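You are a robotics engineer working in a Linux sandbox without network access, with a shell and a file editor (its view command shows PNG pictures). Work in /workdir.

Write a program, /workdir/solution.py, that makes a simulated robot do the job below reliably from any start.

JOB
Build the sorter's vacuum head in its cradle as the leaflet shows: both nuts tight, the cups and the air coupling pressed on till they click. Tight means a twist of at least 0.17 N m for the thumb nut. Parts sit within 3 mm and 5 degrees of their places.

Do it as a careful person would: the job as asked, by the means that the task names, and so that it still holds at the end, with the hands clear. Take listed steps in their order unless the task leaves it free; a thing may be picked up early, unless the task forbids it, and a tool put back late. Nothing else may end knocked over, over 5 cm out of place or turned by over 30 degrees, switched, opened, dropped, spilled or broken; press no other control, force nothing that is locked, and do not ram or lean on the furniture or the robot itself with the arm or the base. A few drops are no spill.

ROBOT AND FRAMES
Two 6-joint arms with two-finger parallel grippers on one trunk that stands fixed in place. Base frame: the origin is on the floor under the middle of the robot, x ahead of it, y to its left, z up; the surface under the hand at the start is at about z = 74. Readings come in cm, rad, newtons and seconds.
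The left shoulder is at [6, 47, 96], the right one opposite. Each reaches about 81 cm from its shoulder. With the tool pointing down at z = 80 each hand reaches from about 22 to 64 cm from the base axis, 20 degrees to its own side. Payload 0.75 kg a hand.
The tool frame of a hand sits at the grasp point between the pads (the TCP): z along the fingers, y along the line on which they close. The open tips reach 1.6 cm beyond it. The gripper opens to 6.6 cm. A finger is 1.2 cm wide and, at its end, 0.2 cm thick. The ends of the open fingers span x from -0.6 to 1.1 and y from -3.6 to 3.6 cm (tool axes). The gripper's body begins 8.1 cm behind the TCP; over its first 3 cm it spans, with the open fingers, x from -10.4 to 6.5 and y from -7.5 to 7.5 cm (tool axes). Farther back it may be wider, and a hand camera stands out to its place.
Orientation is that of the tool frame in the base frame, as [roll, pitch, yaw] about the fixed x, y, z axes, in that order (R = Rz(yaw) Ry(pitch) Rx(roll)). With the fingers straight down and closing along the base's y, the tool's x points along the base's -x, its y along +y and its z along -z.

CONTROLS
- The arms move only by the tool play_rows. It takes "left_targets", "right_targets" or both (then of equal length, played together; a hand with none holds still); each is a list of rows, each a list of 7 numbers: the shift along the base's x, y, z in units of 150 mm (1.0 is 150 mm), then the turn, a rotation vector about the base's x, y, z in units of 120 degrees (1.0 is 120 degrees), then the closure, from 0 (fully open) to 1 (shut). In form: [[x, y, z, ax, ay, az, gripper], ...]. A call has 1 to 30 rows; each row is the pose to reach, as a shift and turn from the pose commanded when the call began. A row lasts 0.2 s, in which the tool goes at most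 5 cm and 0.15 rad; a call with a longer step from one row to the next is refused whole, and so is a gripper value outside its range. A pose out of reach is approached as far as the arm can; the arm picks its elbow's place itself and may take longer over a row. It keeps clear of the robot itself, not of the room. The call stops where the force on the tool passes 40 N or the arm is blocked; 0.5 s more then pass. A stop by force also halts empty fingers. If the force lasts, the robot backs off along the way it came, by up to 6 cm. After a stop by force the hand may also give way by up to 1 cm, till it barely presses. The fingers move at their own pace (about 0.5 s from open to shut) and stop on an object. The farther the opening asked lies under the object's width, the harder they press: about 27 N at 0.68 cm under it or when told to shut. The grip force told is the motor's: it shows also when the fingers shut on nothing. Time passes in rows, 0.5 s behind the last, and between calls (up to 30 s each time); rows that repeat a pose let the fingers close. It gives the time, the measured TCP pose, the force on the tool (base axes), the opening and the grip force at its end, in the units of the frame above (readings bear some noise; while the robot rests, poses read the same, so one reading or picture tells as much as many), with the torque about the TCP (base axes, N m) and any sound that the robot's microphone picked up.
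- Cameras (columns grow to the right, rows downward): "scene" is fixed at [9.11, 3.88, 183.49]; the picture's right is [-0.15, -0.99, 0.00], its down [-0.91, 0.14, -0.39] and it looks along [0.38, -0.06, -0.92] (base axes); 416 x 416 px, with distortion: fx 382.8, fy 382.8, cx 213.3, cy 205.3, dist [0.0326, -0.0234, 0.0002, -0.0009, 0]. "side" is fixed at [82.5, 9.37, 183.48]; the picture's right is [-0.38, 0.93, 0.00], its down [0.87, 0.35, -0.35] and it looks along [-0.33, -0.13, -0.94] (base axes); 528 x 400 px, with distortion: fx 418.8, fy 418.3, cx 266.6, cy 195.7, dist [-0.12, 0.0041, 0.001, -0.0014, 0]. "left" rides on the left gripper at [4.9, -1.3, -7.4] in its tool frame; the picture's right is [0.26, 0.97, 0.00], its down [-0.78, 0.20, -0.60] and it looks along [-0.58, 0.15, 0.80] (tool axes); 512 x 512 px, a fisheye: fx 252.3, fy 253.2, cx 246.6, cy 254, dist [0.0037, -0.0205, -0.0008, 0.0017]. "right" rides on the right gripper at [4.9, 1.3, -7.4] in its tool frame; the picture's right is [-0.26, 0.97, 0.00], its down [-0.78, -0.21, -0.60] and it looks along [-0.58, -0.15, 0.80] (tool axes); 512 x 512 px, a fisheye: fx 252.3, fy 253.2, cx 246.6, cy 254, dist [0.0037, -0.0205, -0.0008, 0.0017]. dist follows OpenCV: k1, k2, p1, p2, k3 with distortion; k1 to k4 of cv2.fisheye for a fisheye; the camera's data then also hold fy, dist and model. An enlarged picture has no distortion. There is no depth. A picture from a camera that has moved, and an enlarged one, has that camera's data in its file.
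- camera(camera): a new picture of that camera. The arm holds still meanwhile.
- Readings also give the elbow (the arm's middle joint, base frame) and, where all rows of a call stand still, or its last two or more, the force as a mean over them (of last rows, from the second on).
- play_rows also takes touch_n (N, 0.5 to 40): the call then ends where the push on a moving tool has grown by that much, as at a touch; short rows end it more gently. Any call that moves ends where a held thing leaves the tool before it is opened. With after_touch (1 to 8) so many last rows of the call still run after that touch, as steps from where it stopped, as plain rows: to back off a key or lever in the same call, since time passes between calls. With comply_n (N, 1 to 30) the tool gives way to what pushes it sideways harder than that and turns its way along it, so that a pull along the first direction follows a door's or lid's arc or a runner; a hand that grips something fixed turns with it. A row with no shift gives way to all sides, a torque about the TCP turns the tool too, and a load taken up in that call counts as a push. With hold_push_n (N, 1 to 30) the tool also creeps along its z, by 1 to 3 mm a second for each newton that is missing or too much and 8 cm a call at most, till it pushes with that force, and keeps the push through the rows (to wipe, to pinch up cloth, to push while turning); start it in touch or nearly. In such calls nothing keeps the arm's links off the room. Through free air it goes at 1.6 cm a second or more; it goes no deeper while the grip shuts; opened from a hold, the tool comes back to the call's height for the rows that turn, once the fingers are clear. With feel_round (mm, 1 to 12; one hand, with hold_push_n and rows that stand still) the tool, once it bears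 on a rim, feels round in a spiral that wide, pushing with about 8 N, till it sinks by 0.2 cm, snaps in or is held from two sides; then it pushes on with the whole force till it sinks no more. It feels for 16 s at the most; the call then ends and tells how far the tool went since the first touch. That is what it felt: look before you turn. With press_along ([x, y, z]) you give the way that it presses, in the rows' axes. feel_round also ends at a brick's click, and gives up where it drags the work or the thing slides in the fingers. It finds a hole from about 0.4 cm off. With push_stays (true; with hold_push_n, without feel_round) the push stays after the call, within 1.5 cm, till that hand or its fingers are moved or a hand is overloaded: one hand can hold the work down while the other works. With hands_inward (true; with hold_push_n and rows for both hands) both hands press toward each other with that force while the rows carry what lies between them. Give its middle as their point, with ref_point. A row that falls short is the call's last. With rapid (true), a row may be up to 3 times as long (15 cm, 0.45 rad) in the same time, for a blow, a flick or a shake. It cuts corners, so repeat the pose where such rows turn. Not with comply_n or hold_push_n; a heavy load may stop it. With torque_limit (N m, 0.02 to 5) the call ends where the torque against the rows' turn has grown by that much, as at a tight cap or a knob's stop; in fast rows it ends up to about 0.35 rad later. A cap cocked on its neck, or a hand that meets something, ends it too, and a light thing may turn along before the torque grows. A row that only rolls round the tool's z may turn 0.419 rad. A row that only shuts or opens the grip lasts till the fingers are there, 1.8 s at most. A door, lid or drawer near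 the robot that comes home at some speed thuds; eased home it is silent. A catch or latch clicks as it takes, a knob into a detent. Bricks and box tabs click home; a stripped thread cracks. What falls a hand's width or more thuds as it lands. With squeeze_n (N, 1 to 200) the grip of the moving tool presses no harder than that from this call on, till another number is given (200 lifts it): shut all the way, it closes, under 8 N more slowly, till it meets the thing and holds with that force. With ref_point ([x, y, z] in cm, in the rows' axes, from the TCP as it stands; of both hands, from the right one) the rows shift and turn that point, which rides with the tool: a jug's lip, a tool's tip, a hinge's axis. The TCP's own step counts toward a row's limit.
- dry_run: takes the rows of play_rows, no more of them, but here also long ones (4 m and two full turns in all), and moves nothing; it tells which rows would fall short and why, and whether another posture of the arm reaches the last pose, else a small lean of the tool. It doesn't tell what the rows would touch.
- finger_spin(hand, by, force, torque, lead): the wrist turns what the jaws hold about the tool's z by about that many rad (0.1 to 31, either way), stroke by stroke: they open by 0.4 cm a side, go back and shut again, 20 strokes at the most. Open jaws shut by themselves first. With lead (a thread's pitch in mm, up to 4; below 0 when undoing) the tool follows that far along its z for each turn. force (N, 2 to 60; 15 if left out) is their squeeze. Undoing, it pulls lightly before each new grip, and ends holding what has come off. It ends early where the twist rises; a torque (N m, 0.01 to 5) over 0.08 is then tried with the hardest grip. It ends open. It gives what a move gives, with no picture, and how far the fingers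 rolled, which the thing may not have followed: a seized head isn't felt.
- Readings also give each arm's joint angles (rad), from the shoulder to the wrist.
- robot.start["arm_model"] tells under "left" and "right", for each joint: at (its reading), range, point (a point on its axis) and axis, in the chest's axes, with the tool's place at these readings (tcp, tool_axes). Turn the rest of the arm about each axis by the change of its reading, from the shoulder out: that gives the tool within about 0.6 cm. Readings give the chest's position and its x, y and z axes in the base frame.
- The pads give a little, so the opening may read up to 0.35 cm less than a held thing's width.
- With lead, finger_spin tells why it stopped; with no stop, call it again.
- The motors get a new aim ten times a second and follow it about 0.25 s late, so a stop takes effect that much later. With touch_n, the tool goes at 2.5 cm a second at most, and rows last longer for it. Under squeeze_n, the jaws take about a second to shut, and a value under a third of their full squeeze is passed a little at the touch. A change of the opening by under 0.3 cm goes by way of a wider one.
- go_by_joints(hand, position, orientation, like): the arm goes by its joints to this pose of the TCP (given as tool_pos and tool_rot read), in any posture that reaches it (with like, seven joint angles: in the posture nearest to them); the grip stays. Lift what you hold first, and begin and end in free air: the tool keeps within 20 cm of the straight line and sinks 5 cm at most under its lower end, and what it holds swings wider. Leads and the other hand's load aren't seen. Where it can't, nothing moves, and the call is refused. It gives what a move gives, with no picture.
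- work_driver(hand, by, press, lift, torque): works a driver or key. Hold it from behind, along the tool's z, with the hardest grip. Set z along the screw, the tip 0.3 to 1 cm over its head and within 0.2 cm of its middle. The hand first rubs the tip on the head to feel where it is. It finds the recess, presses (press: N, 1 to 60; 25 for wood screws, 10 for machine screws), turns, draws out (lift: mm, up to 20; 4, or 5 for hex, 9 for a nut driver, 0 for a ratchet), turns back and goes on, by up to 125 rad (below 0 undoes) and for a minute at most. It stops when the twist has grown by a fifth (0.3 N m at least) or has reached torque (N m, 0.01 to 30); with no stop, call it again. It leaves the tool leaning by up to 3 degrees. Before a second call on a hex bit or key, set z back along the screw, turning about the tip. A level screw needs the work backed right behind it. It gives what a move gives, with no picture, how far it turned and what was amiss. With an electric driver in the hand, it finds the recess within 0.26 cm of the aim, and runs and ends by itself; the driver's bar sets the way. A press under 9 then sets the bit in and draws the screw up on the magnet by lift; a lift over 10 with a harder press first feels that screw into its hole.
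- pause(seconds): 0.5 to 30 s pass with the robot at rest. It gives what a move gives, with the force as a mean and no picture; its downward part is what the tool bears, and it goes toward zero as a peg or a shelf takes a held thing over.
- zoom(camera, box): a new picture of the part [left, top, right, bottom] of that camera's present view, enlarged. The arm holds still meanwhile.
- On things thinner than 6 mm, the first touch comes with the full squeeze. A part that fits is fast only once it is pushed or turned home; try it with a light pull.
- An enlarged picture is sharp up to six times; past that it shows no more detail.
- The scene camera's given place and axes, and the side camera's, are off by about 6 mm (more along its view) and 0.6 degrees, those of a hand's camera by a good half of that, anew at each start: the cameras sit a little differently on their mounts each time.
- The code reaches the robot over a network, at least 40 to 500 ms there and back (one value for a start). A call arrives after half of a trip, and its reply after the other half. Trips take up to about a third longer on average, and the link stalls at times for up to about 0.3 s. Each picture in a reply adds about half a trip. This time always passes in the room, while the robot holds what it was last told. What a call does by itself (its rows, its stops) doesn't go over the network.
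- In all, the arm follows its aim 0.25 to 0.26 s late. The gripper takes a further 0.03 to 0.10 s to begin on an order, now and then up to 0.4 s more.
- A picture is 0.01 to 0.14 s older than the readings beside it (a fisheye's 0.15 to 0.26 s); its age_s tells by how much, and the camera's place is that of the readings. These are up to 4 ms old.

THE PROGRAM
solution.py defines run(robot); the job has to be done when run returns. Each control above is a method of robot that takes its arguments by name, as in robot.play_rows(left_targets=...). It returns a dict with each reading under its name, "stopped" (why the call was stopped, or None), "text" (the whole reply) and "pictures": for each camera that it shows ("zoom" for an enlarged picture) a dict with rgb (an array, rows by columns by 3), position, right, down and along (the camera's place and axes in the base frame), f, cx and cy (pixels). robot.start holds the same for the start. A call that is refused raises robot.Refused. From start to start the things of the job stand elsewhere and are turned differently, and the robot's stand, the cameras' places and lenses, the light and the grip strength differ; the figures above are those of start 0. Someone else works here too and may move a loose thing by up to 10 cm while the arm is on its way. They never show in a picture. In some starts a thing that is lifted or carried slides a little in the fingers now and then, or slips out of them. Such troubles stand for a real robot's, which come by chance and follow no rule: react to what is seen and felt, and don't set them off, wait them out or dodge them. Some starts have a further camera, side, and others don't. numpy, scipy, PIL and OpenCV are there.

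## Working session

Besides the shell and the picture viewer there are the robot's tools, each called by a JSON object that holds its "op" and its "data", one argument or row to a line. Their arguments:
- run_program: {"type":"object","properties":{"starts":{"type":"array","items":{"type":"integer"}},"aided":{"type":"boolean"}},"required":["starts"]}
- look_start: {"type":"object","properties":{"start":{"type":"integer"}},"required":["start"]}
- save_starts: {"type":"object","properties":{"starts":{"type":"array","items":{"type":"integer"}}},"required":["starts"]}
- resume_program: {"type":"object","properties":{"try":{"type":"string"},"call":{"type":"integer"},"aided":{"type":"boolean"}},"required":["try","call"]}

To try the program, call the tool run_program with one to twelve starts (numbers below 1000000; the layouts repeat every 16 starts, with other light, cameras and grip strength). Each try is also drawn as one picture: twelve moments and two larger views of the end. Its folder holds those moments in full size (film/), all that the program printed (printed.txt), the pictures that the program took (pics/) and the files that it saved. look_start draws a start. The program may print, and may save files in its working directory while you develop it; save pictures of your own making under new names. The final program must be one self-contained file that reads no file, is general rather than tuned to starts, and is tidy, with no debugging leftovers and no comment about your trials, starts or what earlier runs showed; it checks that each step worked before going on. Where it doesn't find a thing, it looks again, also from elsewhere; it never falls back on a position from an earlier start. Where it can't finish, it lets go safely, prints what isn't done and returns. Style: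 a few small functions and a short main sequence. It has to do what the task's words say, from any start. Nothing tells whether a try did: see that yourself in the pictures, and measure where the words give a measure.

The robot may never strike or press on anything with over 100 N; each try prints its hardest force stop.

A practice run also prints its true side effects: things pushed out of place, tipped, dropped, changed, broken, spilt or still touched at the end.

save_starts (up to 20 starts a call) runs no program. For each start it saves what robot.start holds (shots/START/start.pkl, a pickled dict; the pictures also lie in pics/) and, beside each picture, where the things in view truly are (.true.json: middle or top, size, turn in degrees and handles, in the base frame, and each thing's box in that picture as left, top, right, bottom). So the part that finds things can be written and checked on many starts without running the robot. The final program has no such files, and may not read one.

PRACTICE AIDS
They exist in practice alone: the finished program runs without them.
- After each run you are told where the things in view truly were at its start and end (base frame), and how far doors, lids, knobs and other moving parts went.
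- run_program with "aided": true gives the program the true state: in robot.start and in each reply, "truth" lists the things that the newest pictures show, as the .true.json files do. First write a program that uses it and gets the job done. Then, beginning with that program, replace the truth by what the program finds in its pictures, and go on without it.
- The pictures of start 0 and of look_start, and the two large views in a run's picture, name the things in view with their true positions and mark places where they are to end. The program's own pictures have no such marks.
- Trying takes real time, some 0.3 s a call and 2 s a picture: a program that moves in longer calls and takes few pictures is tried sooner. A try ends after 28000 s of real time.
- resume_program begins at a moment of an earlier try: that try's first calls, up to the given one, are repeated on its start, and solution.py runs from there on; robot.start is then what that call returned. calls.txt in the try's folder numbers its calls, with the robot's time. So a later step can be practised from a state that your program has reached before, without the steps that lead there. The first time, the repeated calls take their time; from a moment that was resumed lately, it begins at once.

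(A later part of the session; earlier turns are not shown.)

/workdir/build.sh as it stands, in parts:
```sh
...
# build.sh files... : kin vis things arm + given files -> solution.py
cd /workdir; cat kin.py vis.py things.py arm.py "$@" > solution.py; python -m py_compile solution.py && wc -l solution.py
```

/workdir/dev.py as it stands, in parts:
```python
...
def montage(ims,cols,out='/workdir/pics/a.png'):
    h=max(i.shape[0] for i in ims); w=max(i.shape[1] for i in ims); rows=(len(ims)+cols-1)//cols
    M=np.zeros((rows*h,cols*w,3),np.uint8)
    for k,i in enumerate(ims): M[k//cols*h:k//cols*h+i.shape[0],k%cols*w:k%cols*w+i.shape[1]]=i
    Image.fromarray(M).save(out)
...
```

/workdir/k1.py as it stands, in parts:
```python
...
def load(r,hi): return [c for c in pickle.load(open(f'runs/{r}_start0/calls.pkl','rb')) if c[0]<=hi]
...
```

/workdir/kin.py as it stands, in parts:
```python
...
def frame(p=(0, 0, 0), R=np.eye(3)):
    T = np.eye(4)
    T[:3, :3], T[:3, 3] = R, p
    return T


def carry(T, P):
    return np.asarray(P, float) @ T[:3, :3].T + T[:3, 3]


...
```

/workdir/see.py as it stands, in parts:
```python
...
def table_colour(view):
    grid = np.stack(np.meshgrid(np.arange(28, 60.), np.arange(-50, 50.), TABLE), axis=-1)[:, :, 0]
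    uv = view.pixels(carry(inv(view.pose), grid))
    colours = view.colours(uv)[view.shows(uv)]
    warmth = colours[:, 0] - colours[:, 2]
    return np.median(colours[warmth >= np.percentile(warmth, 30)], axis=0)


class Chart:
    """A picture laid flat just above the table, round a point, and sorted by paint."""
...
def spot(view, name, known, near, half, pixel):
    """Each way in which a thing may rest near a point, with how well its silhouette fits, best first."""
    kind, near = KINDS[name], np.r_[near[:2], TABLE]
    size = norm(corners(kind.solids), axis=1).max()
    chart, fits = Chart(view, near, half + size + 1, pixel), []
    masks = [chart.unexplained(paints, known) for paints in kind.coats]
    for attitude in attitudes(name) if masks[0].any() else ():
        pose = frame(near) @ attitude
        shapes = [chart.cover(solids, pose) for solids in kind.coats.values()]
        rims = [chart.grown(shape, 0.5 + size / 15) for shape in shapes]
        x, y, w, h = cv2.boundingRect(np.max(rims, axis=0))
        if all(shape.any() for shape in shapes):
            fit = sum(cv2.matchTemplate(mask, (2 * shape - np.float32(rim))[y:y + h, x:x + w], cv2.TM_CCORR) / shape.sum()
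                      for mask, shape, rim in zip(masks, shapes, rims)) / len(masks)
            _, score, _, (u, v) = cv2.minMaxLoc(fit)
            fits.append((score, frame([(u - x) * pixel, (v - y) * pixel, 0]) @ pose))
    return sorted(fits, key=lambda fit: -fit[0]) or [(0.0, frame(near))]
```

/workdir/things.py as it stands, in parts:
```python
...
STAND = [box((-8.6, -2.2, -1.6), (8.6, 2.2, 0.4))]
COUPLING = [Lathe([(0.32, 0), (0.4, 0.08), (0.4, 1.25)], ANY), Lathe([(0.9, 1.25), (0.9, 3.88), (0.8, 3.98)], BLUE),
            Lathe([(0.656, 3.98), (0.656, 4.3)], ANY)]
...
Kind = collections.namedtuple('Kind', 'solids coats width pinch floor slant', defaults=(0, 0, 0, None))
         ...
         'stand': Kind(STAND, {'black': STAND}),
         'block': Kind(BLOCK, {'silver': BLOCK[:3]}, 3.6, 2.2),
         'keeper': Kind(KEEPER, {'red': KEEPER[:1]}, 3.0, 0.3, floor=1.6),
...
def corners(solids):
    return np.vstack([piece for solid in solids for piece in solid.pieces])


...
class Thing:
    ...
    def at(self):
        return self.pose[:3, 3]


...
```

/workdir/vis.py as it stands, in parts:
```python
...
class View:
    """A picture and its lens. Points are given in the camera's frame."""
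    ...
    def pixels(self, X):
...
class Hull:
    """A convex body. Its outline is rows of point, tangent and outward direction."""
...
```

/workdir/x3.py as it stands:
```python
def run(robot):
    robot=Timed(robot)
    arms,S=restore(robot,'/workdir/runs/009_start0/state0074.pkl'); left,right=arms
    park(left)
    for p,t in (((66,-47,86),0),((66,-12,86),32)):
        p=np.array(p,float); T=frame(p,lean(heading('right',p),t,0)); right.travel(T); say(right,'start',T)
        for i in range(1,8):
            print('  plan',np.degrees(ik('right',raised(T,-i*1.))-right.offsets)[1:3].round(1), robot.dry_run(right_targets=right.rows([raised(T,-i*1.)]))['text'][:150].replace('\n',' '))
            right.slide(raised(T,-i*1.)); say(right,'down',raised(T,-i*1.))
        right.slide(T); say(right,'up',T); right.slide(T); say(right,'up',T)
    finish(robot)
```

```bash
cd /workdir && export OMP_NUM_THREADS=1 OPENBLAS_NUM_THREADS=1; grep -h "felt\|near\|held\|block 0\|^cup\|^nut" runs/01[0-3]_start0/printed.txt | cut -c1-260 | head -50; grep -n "4.4\|PORT" x3.py x4.py | cut -c1-220; python - <<'E'
import pickle,json,glob
for r in ('013','012','010'):
  try:
    L=pickle.load(open(f'runs/{r}_start0/calls.pkl','rb'))
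    for n,k,kw,o in L:
        if 'snap' in o['text']: print({a:b for a,b in o.items() if not a.startswith(('left','right','text','chest'))})
  except Exception as e: print(e)
for f in sorted(glob.glob('shots/*/pics/*.true.json')):
    for t in json.load(open(f))['things']:
        if t['name']=='leaflet': print(f,t)
E
```

```text
held share 0.87 [0.18 0.00 -0.14 | -0.1 -1.0 -0.0]
block 0.86 [-0.01 -0.06 0.09 | 0.0 0.0 -0.0]
near t=161 [0.08 0.04 0.34 | 0.1 -0.1 0.3] q [63.1 42.3] F [-10.8, -8.3, 2.2] w 1.66 g 27.1  
felt t=164 [0.39 0.25 -0.15 | 0.4 -0.5 0.5] q [65.8 40.4] F [-6.8, -6.2, 3.5] w 1.66 g 27.0 stopped in row 3 (right hand): it sank and bears again, or is held from two sides; the commanded pose is now the measured one the right tool went since the first touch:
held share 0.54 [-0.03 0.02 -0.03 | -0.4 -1.6 0.0]
held share 0.95 [0.02 0.10 -0.07 | 0.0 -0.5 -0.0]
block 0.89 [-0.12 -0.02 0.09 | 0.0 0.0 -0.2]
near t=196 [0.08 0.10 0.23 | 0.0 -0.2 0.1] q [64.  35.1] F [-9.4, -10.6, 0.5] w 0.68 g 26.8  stops so far: 1, the hardest at 40 N
felt t=200 [0.44 0.30 0.80 | 1.2 -0.5 0.4] q [65.6 34.7] F [1.2, 2.7, 1.4] w 0.68 g 26.9 stopped in row 3 (right hand): it sank and bears again, or is held from two sides; the commanded pose is now the measured one the right tool went since the first touch: [0
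held share 0.69 [-0.10 -0.11 0.41 | -1.0 1.4 -0.0]
held share 0.97 [-0.03 -0.09 0.04 | 0.5 -0.3 0.0]
block 0.93 [-0.06 0.03 0.08 | 0.1 0.0 -0.1]
near t=228 [-0.14 -0.21 0.23 | 0.0 0.4 -0.0] q [61.1 35.6] F [-10.8, -8.8, 0.7] w 0.66 g 27.4  stops so far: 1, the hardest at 40 N
felt t=247 [0.04 -0.01 -0.27 | 1.0 -1.2 -0.5] q [61.3 40.1] F [-6.5, -4.6, 9.9] w 0.68 g 27.1  the right tool went since the first touch: [-0.11, -0.09, -0.25] / stops so far: 1, the hardest at 40 N
held share 0.38 [-0.03 0.02 -0.07 | -1.1 2.0 0.0]
held share 0.97 [-0.07 -0.11 -0.01 | 0.9 1.1 -0.0]
block 0.95 [-0.05 0.03 0.08 | 0.1 0.0 -0.1]
near t=234 [0.11 -0.24 -0.01 | 0.1 0.5 0.1] q [59.9 38.7] F [13.5, 10.8, -3.1] w 0.66 g 27.5 
felt t=254 [0.17 0.15 -0.29 | 1.6 -2.5 0.2] q [58.8 45.5] F [8.7, 4.3, 8.7] w 0.68 g 26.7 went: [-0.11, 0.02, -0.25]
held share 0.98 [0.23 -0.23 -0.04 | 0.1 -0.7 -0.0]
block 0.88 [-0.04 -0.03 0.05 | 0.0 0.0 -0.1]
near t=288 [-0.05 -0.02 0.09 | -0.5 0.2 0.1] q [63.5 44.8] F [-7.5, -8.7, 1.6] w 0.68 g 27.0 
felt t=307 [0.19 0.11 -0.25 | 1.3 -1.9 1.2] q [65.6 46.4] F [-4.6, -7.8, 13.9] w 0.68 g 26.9 went: [0.03, 0.04, -0.17]
held share 0.94 [0.11 0.03 -0.01 | -0.2 -2.1 -0.0]
block 0.91 [0.01 -0.05 0.06 | 0.1 0.0 0.0]
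near t=338 [-0.30 0.09 -0.05 | -0.1 -0.2 0.3] q [65.2 30.5] F [-10.0, -10.8, 1.1] w 0.68 g 26.6 
felt t=341 [0.19 0.12 -0.07 | 0.7 -0.9 0.3] q [66.8 31. ] F [8.5, 7.9, 4.1] w 0.68 g 27.1 went: [0.28, -0.07, -1.79] / stopped in row 3 (right hand): it sank and bears again, or is held from two sides
block 0.84 [-0.21 0.13 -0.05 | -0.0 -0.0 0.0]
near t=376 [-0.08 -0.03 0.05 | 0.2 0.1 0.1] q [59.2 43.4] F [-10.6, 6.4, 1.1] w 2.94 g 26.0 
felt t=382 [0.14 -0.13 0.53 | -0.2 -0.2 -0.4] q [63.  42.9] F [-1.7, 0.6, 2.9] w 2.92 g 27.1 went: [0.0, -0.02, -1.36] / stopped in row 3 (left hand): it sank and bears again, or is held from two sides
nut merit 0.93 tilt 9 [-41.  56.  57.   7.  61. -45.] [-34.  62.  35.   0.  74.  -0.]
held share 0.70 [-0.05 0.07 -0.09 | 0.1 -0.8 0.0]
near t=424 [0.00 0.04 -0.23 | 0.1 0.2 0.0] q [63.7 29.4] F [12.9, -8.9, -0.1] w 2.35 g 26.9 
felt t=443 [0.35 -0.12 0.25 | -1.7 -1.7 -1.3] q [61.8 35.9] F [5.4, -7.4, 12.9] w 2.22 g 27.4 went: [0.18, -0.07, -0.16]
nut 0.67 [0.10 0.08 0.48 | -0.0 2.7 -0.0]
nut 0.61 [0.01 0.01 0.38 | -1.2 0.9 -0.0]
nut 0.56 [-0.00 -0.04 0.51 | -0.8 -2.1 0.0]
nut 0.75 [0.11 0.02 0.33 | -2.5 -1.4 0.0]
nut 0.57 [0.10 -0.15 0.28 | -2.6 2.7 -0.0]
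cup merit 1.02 tilt 18 [46. 40. 90. -0. 32. -0.] [38. 60. 36. -0. 66.  0.]
held share 0.73 [0.13 -0.04 -0.01 | 0.6 -0.5 0.0]
block 0.73 [-0.13 0.06 0.10 | 0.0 0.0 -0.1]
near t=591 [-0.12 -0.05 0.28 | 0.0 0.3 -0.1] q [60.2 33.2] F [-8.1, -6.6, 0.6] w 2.52 g 26.8 
felt t=594 [0.32 0.23 -0.39 | 0.7 -1.1 -0.0] q [61.  35.1] F [-3.8, -2.6, 1.4] w 2.52 g 26.8 went: [0.28, 0.18, -0.1] / heard: snap / stopped in row 3 (right hand): it sank and bears again, or is held from two sides
cup 0.76 [0.29 -0.01 0.21 | -0.5 2.3 -0.0]
cup 0.89 [0.04 -0.04 0.20 | -0.1 -0.4 0.0]
x4.py:11:    things=[Thing('cradle',cr),block,Thing('rack',frame(off+(63,-32,74),Y))]+[Thing(n,frame(off+p)) for n,p in [('coupling',(43,-30,74))]+[('stem',(63,-23-4.5*i,74.4)) for i in range(4)]+[('cup',(*p,74)) for p i
x4.py:14:      for part,at,depth in ((things[3],(0,PORT,2.6-1.25),1.25),(things[4],(-2.3,0,.8),1.8),(things[5],(6.9,0,.8),1.8)):
{'stopped': 'stopped in row 3 (right hand): it sank and bears again, or is held from two sides; the commanded pose is now the measured one', 'clock': 594.0, 'the right tool went since the first touch': [0.28, 0.18, -0.1], 'heard': 'snap', 'stops so far': '1, the hardest at 40 N', 'stopped in row 3 (right hand)': 'it sank and bears again, or is held from two sides; the commanded pose is now the measured one'}
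shots/10/pics/000_left.true.json {'name': 'leaflet', 'centre': [77.6, 6.1, 87.3], 'size': [42.0, 19.3, 26.5], 'yaw': -92.0, 'tilt': 0, 'foot_top_z': [74.0, 100.5], 'box': [49, 299, 325, 484]}
shots/10/pics/000_right.true.json {'name': 'leaflet', 'centre': [77.6, 6.1, 87.3], 'size': [42.0, 19.3, 26.5], 'yaw': -92.0, 'tilt': 0, 'foot_top_z': [74.0, 100.5], 'box': [345, 222, 525, 425]}
shots/10/pics/000_scene.true.json {'name': 'leaflet', 'centre': [77.6, 6.1, 87.3], 'size': [42.0, 19.3, 26.5], 'yaw': -92.0, 'tilt': 0, 'foot_top_z': [74.0, 100.5], 'box': [38, 76, 210, 249]}
shots/10/pics/000_side.true.json {'name': 'leaflet', 'centre': [77.6, 6.1, 87.3], 'size': [42.0, 19.3, 26.5], 'yaw': -92.0, 'tilt': 0, 'foot_top_z': [74.0, 100.5], 'box': [239, 231, 434, 356]}
```

```bash
cd /workdir && export OMP_NUM_THREADS=1 OPENBLAS_NUM_THREADS=1; python - <<'E'
s=open('things.py').read()
s=s.replace("COUPLING = [","LEAFLET = [Hull([(x, *corner) for x in (-21, 21) for corner in ((0, 0), (height / 2, height), (0.7 * height, 0))]) for height in (26.5, 9)]\nCOUPLING = [",1)
s=s.replace("         'block': Kind","         'leaflet': Kind(LEAFLET[:1], {'silver': LEAFLET[1:]}),\n         'block': Kind")
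open('things.py','w').write(s)
s=open('see.py').read()
s=s.replace("size = norm(corners(kind.solids), axis=1).max()","size = max(norm(corners(solids), axis=1).max() for solids in kind.coats.values())")
open('see.py','w').write(s)
E
cat > f4.py <<'E'
from dev import *
exec(open('see.py').read())
ims=[]
for st in range(16):
  V=pickle.load(open(glob.glob(f'runs/02[12]_start{st}/views.pkl')[0],'rb')); out=''
  for cam in ('scene','side'):
    full=View(V[cam+'_full']); full.table=table_colour(full); full.screens=[]
    known=[]
    for name in ['cradle','block','leaflet']:
        s,p=spot(full,name,known,np.array([55,0.]),45,0.5)[0]
        for k in range(2): s,p=spot(full,name,known,p[:3,3],2,0.3)[0]
        known.append(Thing(name,p))
    out+=' | %s %.2f %s %.0f'%(cam,s,(p[:2,3]-known[0].at[:2]+[57,0]).round(1),np.degrees(np.arctan2(p[1,0],p[0,0])))
    if cam=='scene':
        im=full.lens['rgb'].copy(); uv=full.pixels(carry(inv(full.pose)@p,[(-21,0,0),(21,0,0),(21,13.25,26.5),(-21,13.25,26.5)])); cv2.polylines(im,[uv.astype(np.int32)],True,(255,0,255),1); ims.append(cv2.resize(im,(260,260),interpolation=cv2.INTER_AREA))
  print(st,out)
montage(ims,6)
E
python f4.py
```

```text
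0  | scene 0.72 [109.1  40.1] -90 | side 0.51 [87.1 -4.9] -84
1  | scene 0.70 [109.1  24.9] -84 | side 0.60 [114.9 -39.4] 90
2  | scene 0.70 [109.3   2.2] -87 | side 0.44 [89.5 -0.9] 96
3  | scene 0.81 [116.5  -5.4] 90 | side 0.73 [115.4   7.4] -63
4  | scene 0.55 [112.6 -34.2] 87 | side 0.61 [87.7  0.2] -93
5  | scene 0.69 [108.9 -43.5] -90 | side 0.65 [92.6  2. ] -90
6  | scene 0.64 [109.7  16.3] -90 | side 0.72 [108.5 -44.5] -90
7  | scene 0.67 [107.3 -36.2] -90 | side 0.63 [109.1 -21. ] -90
8  | scene 0.66 [98.8 -2.5] -90 | side 0.47 [95.9  3.2] 90
9  | scene 0.74 [108.1 -15. ] -93 | side 0.53 [91.8  5.2] 81
10  | scene 0.72 [90.3 -2.5] -93 | side 0.68 [109.2  34.5] -90
11  | scene 0.68 [109.2 -10.4] -93 | side 0.58 [89.  -7.4] -102
12  | scene 0.57 [109.1   6.3] -90 | side 0.70 [107.8  40. ] -90
13  | scene 0.78 [108.6  29.9] -90 | side 0.63 [ 83.1 -16. ] -87
14  | scene 0.74 [108.8 -40.5] -90 | side 0.61 [108.6 -16. ] -90
15  | scene 0.64 [96.4  7.2] 90 | side 0.79 [108.4 -33.2] -90
```

View /workdir/pics/a.png

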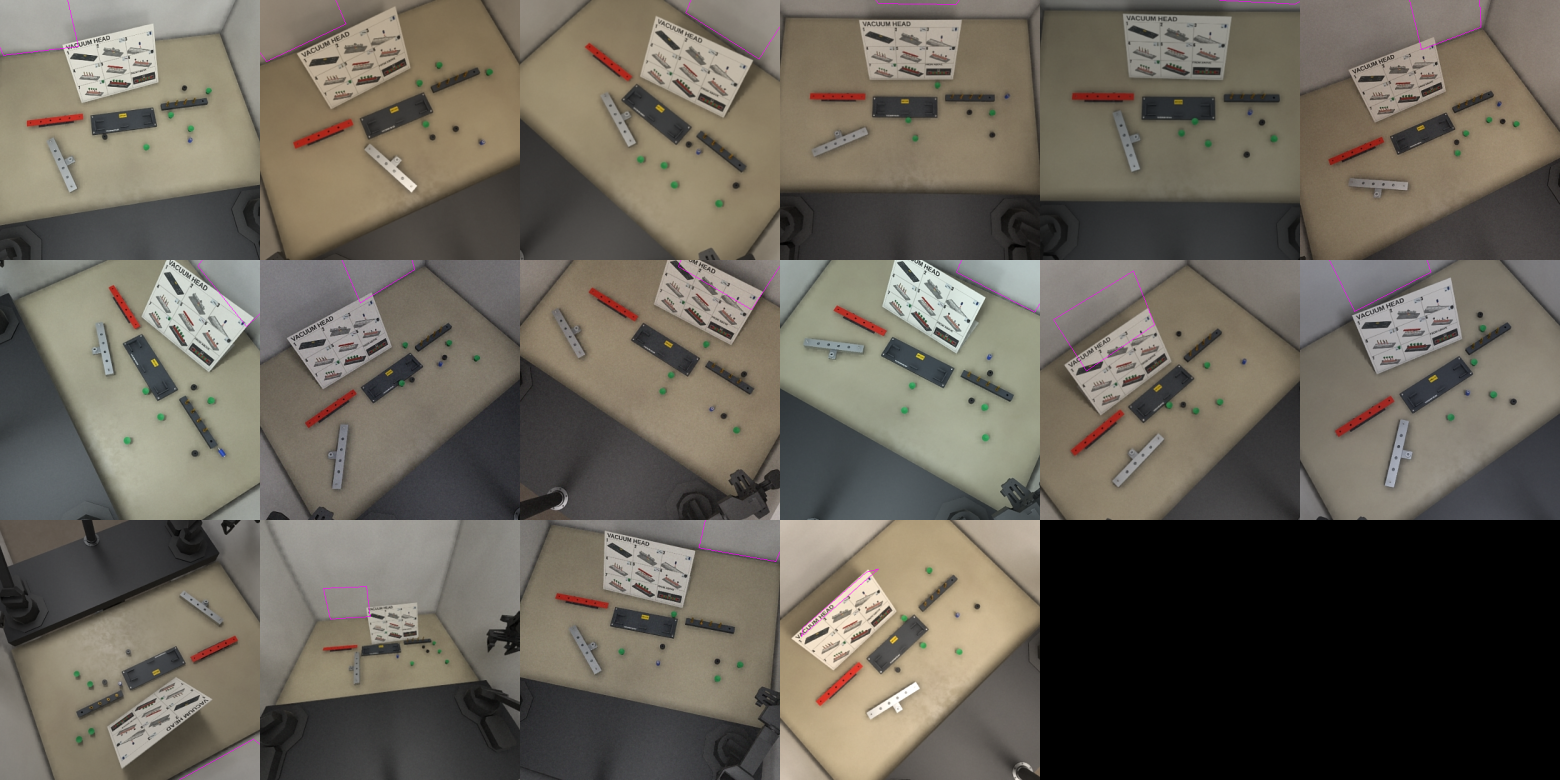

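```bash
cd /workdir && export OMP_NUM_THREADS=1 OPENBLAS_NUM_THREADS=1; python - <<'E'
s=open('things.py').read()
s=s.replace("{'silver': LEAFLET[1:]}","{'silver black red green': LEAFLET[1:]}")
open('things.py','w').write(s)
s=open('see.py').read()
old=s[s.index("        x, y, w, h = cv2.boundingRect"):s.index("    return sorted(fits")]
new='''        x, y, w, h = cv2.boundingRect(np.max(rims, axis=0))
        left, top = max(x - play, 0), max(y - play, 0)
        if all(shape.any() for shape in shapes):
            fit = sum(cv2.matchTemplate(mask[top:y + h + play, left:x + w + play], (2 * shape - np.float32(rim))[y:y + h, x:x + w],
                                        cv2.TM_CCORR) / shape.sum() for mask, shape, rim in zip(masks, shapes, rims))
            _, score, _, (u, v) = cv2.minMaxLoc(fit / len(masks))
            fits.append((score, frame([(left + u - x) * pixel, (top + v - y) * pixel, 0]) @ pose))
'''
s=s.replace(old,new).replace("chart, fits = Chart(view, near, half + size + 1, pixel), []","chart, play, fits = Chart(view, near, half + size + 1, pixel), round(half / pixel), []")
open('see.py','w').write(s)
s=open('f4.py').read()
s=s.replace("np.array([55,0.]),45,0.5)","np.array([55,0.]),25 if name=='leaflet' else 45,0.5)")
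open('f4.py','w').write(s)
E
python f4.py
```

```text
0  | scene 0.62 [75.8 -0.8] -81 | side 0.39 [79.3  4.5] -99
1  | scene 0.60 [75.5  5.6] -84 | side 0.36 [78.5  7.8] -99
2  | scene 0.59 [72.5 -3.3] -78 | side 0.42 [75.6  6. ] -96
3  | scene 0.57 [73.6 -2.7] -90 | side 0.44 [73.  -2.5] -90
4  | scene 0.61 [73.1  1.2] -90 | side 0.52 [72.7  1.7] -93
5  | scene 0.61 [75.6 -0.7] -90 | side 0.49 [75.8 -0.8] -87
6  | scene 0.58 [75.2  5.4] -75 | side 0.57 [75.   4.5] -72
7  | scene 0.64 [74.  10.1] -93 | side 0.32 [77.3 11.6] -108
8  | scene 0.60 [76.8 -3.4] -87 | side 0.46 [76.3 -3.7] -87
9  | scene 0.59 [73.5  7.7] -96 | side 0.32 [80.1 16.8] -111
10  | scene 0.59 [68.8  6.7] -93 | side 0.50 [78.9 13.2] -90
11  | scene 0.58 [74.3 -1.5] -99 | side 0.44 [74.3 -1.4] -99
12  | scene 0.39 [75.6 -4.6] -99 | side 0.58 [ 74.2 -11.7] -90
13  | scene 0.64 [ 70.9 -12.5] -96 | side 0.51 [ 67.2 -13.2] -87
14  | scene 0.62 [72.   3.9] -93 | side 0.50 [71.8  3.6] -93
15  | scene 0.54 [71.5 10.2] -90 | side 0.61 [76.7 14.2] -87
```

View /workdir/pics/a.png

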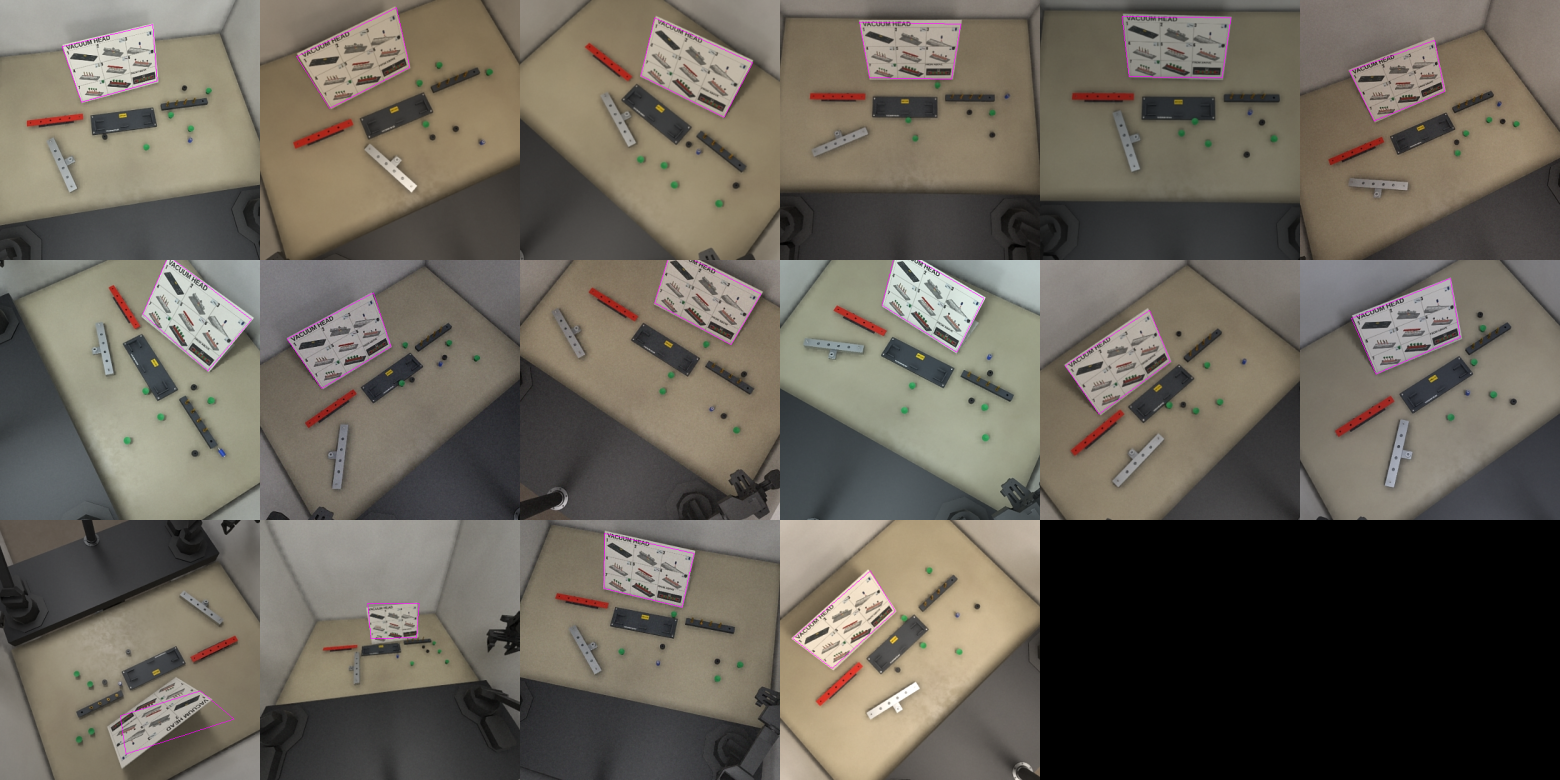

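```bash
cd /workdir && export OMP_NUM_THREADS=1 OPENBLAS_NUM_THREADS=1; python - <<'E'
s=open('things.py').read()
a=s.index("LEAFLET = ["); b=s.index("COUPLING = [")
s=s[:a]+"LEAFLET = [Hull([(x, y, z) for x in (-21, 21) for y, z in ((0, 0), (13.2, 26.5), (19.3, 0))])]\n"+s[b:]
s=s.replace("Kind(LEAFLET[:1], {'silver black red green': LEAFLET[1:]})","Kind(LEAFLET, {'silver black red green': LEAFLET})")
open('things.py','w').write(s)
E
python f4.py
```

```text
0  | scene 0.81 [75.5 -0.8] -81 | side 0.63 [75.3 -0.8] -81
1  | scene 0.74 [75.5  5.5] -84 | side 0.65 [75.3  5.2] -84
2  | scene 0.83 [72.8 -3.3] -78 | side 0.71 [71.1 -2.6] -81
3  | scene 0.78 [74.3 -3.1] -87 | side 0.72 [73.  -2.6] -90
4  | scene 0.85 [73.3  1.2] -90 | side 0.77 [74.   1.1] -90
5  | scene 0.74 [74.9 -1.9] -84 | side 0.79 [76.1  0.1] -90
6  | scene 0.78 [76.2  4.6] -69 | side 0.73 [75.   4.1] -72
7  | scene 0.78 [74.   9.5] -90 | side 0.59 [73.5  9.7] -90
8  | scene 0.77 [76.8 -3.4] -87 | side 0.68 [76.3 -3.3] -87
9  | scene 0.78 [73.8  7.9] -96 | side 0.61 [73.   7.8] -99
10  | scene 0.87 [69.4  6.3] -93 | side 0.69 [67.5  7.3] -96
11  | scene 0.83 [74.6 -2.1] -99 | side 0.78 [74.9 -2. ] -99
12  | scene 0.76 [ 71. -12.] -81 | side 0.82 [ 71.5 -12.3] -81
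13  | scene 0.72 [ 60.7 -13.9] -87 | side 0.77 [ 68.7 -13.6] -84
14  | scene 0.80 [72.   3.9] -93 | side 0.80 [72.1  4. ] -93
15  | scene 0.73 [71.9 10.3] -90 | side 0.63 [66.   2.3] -60
```

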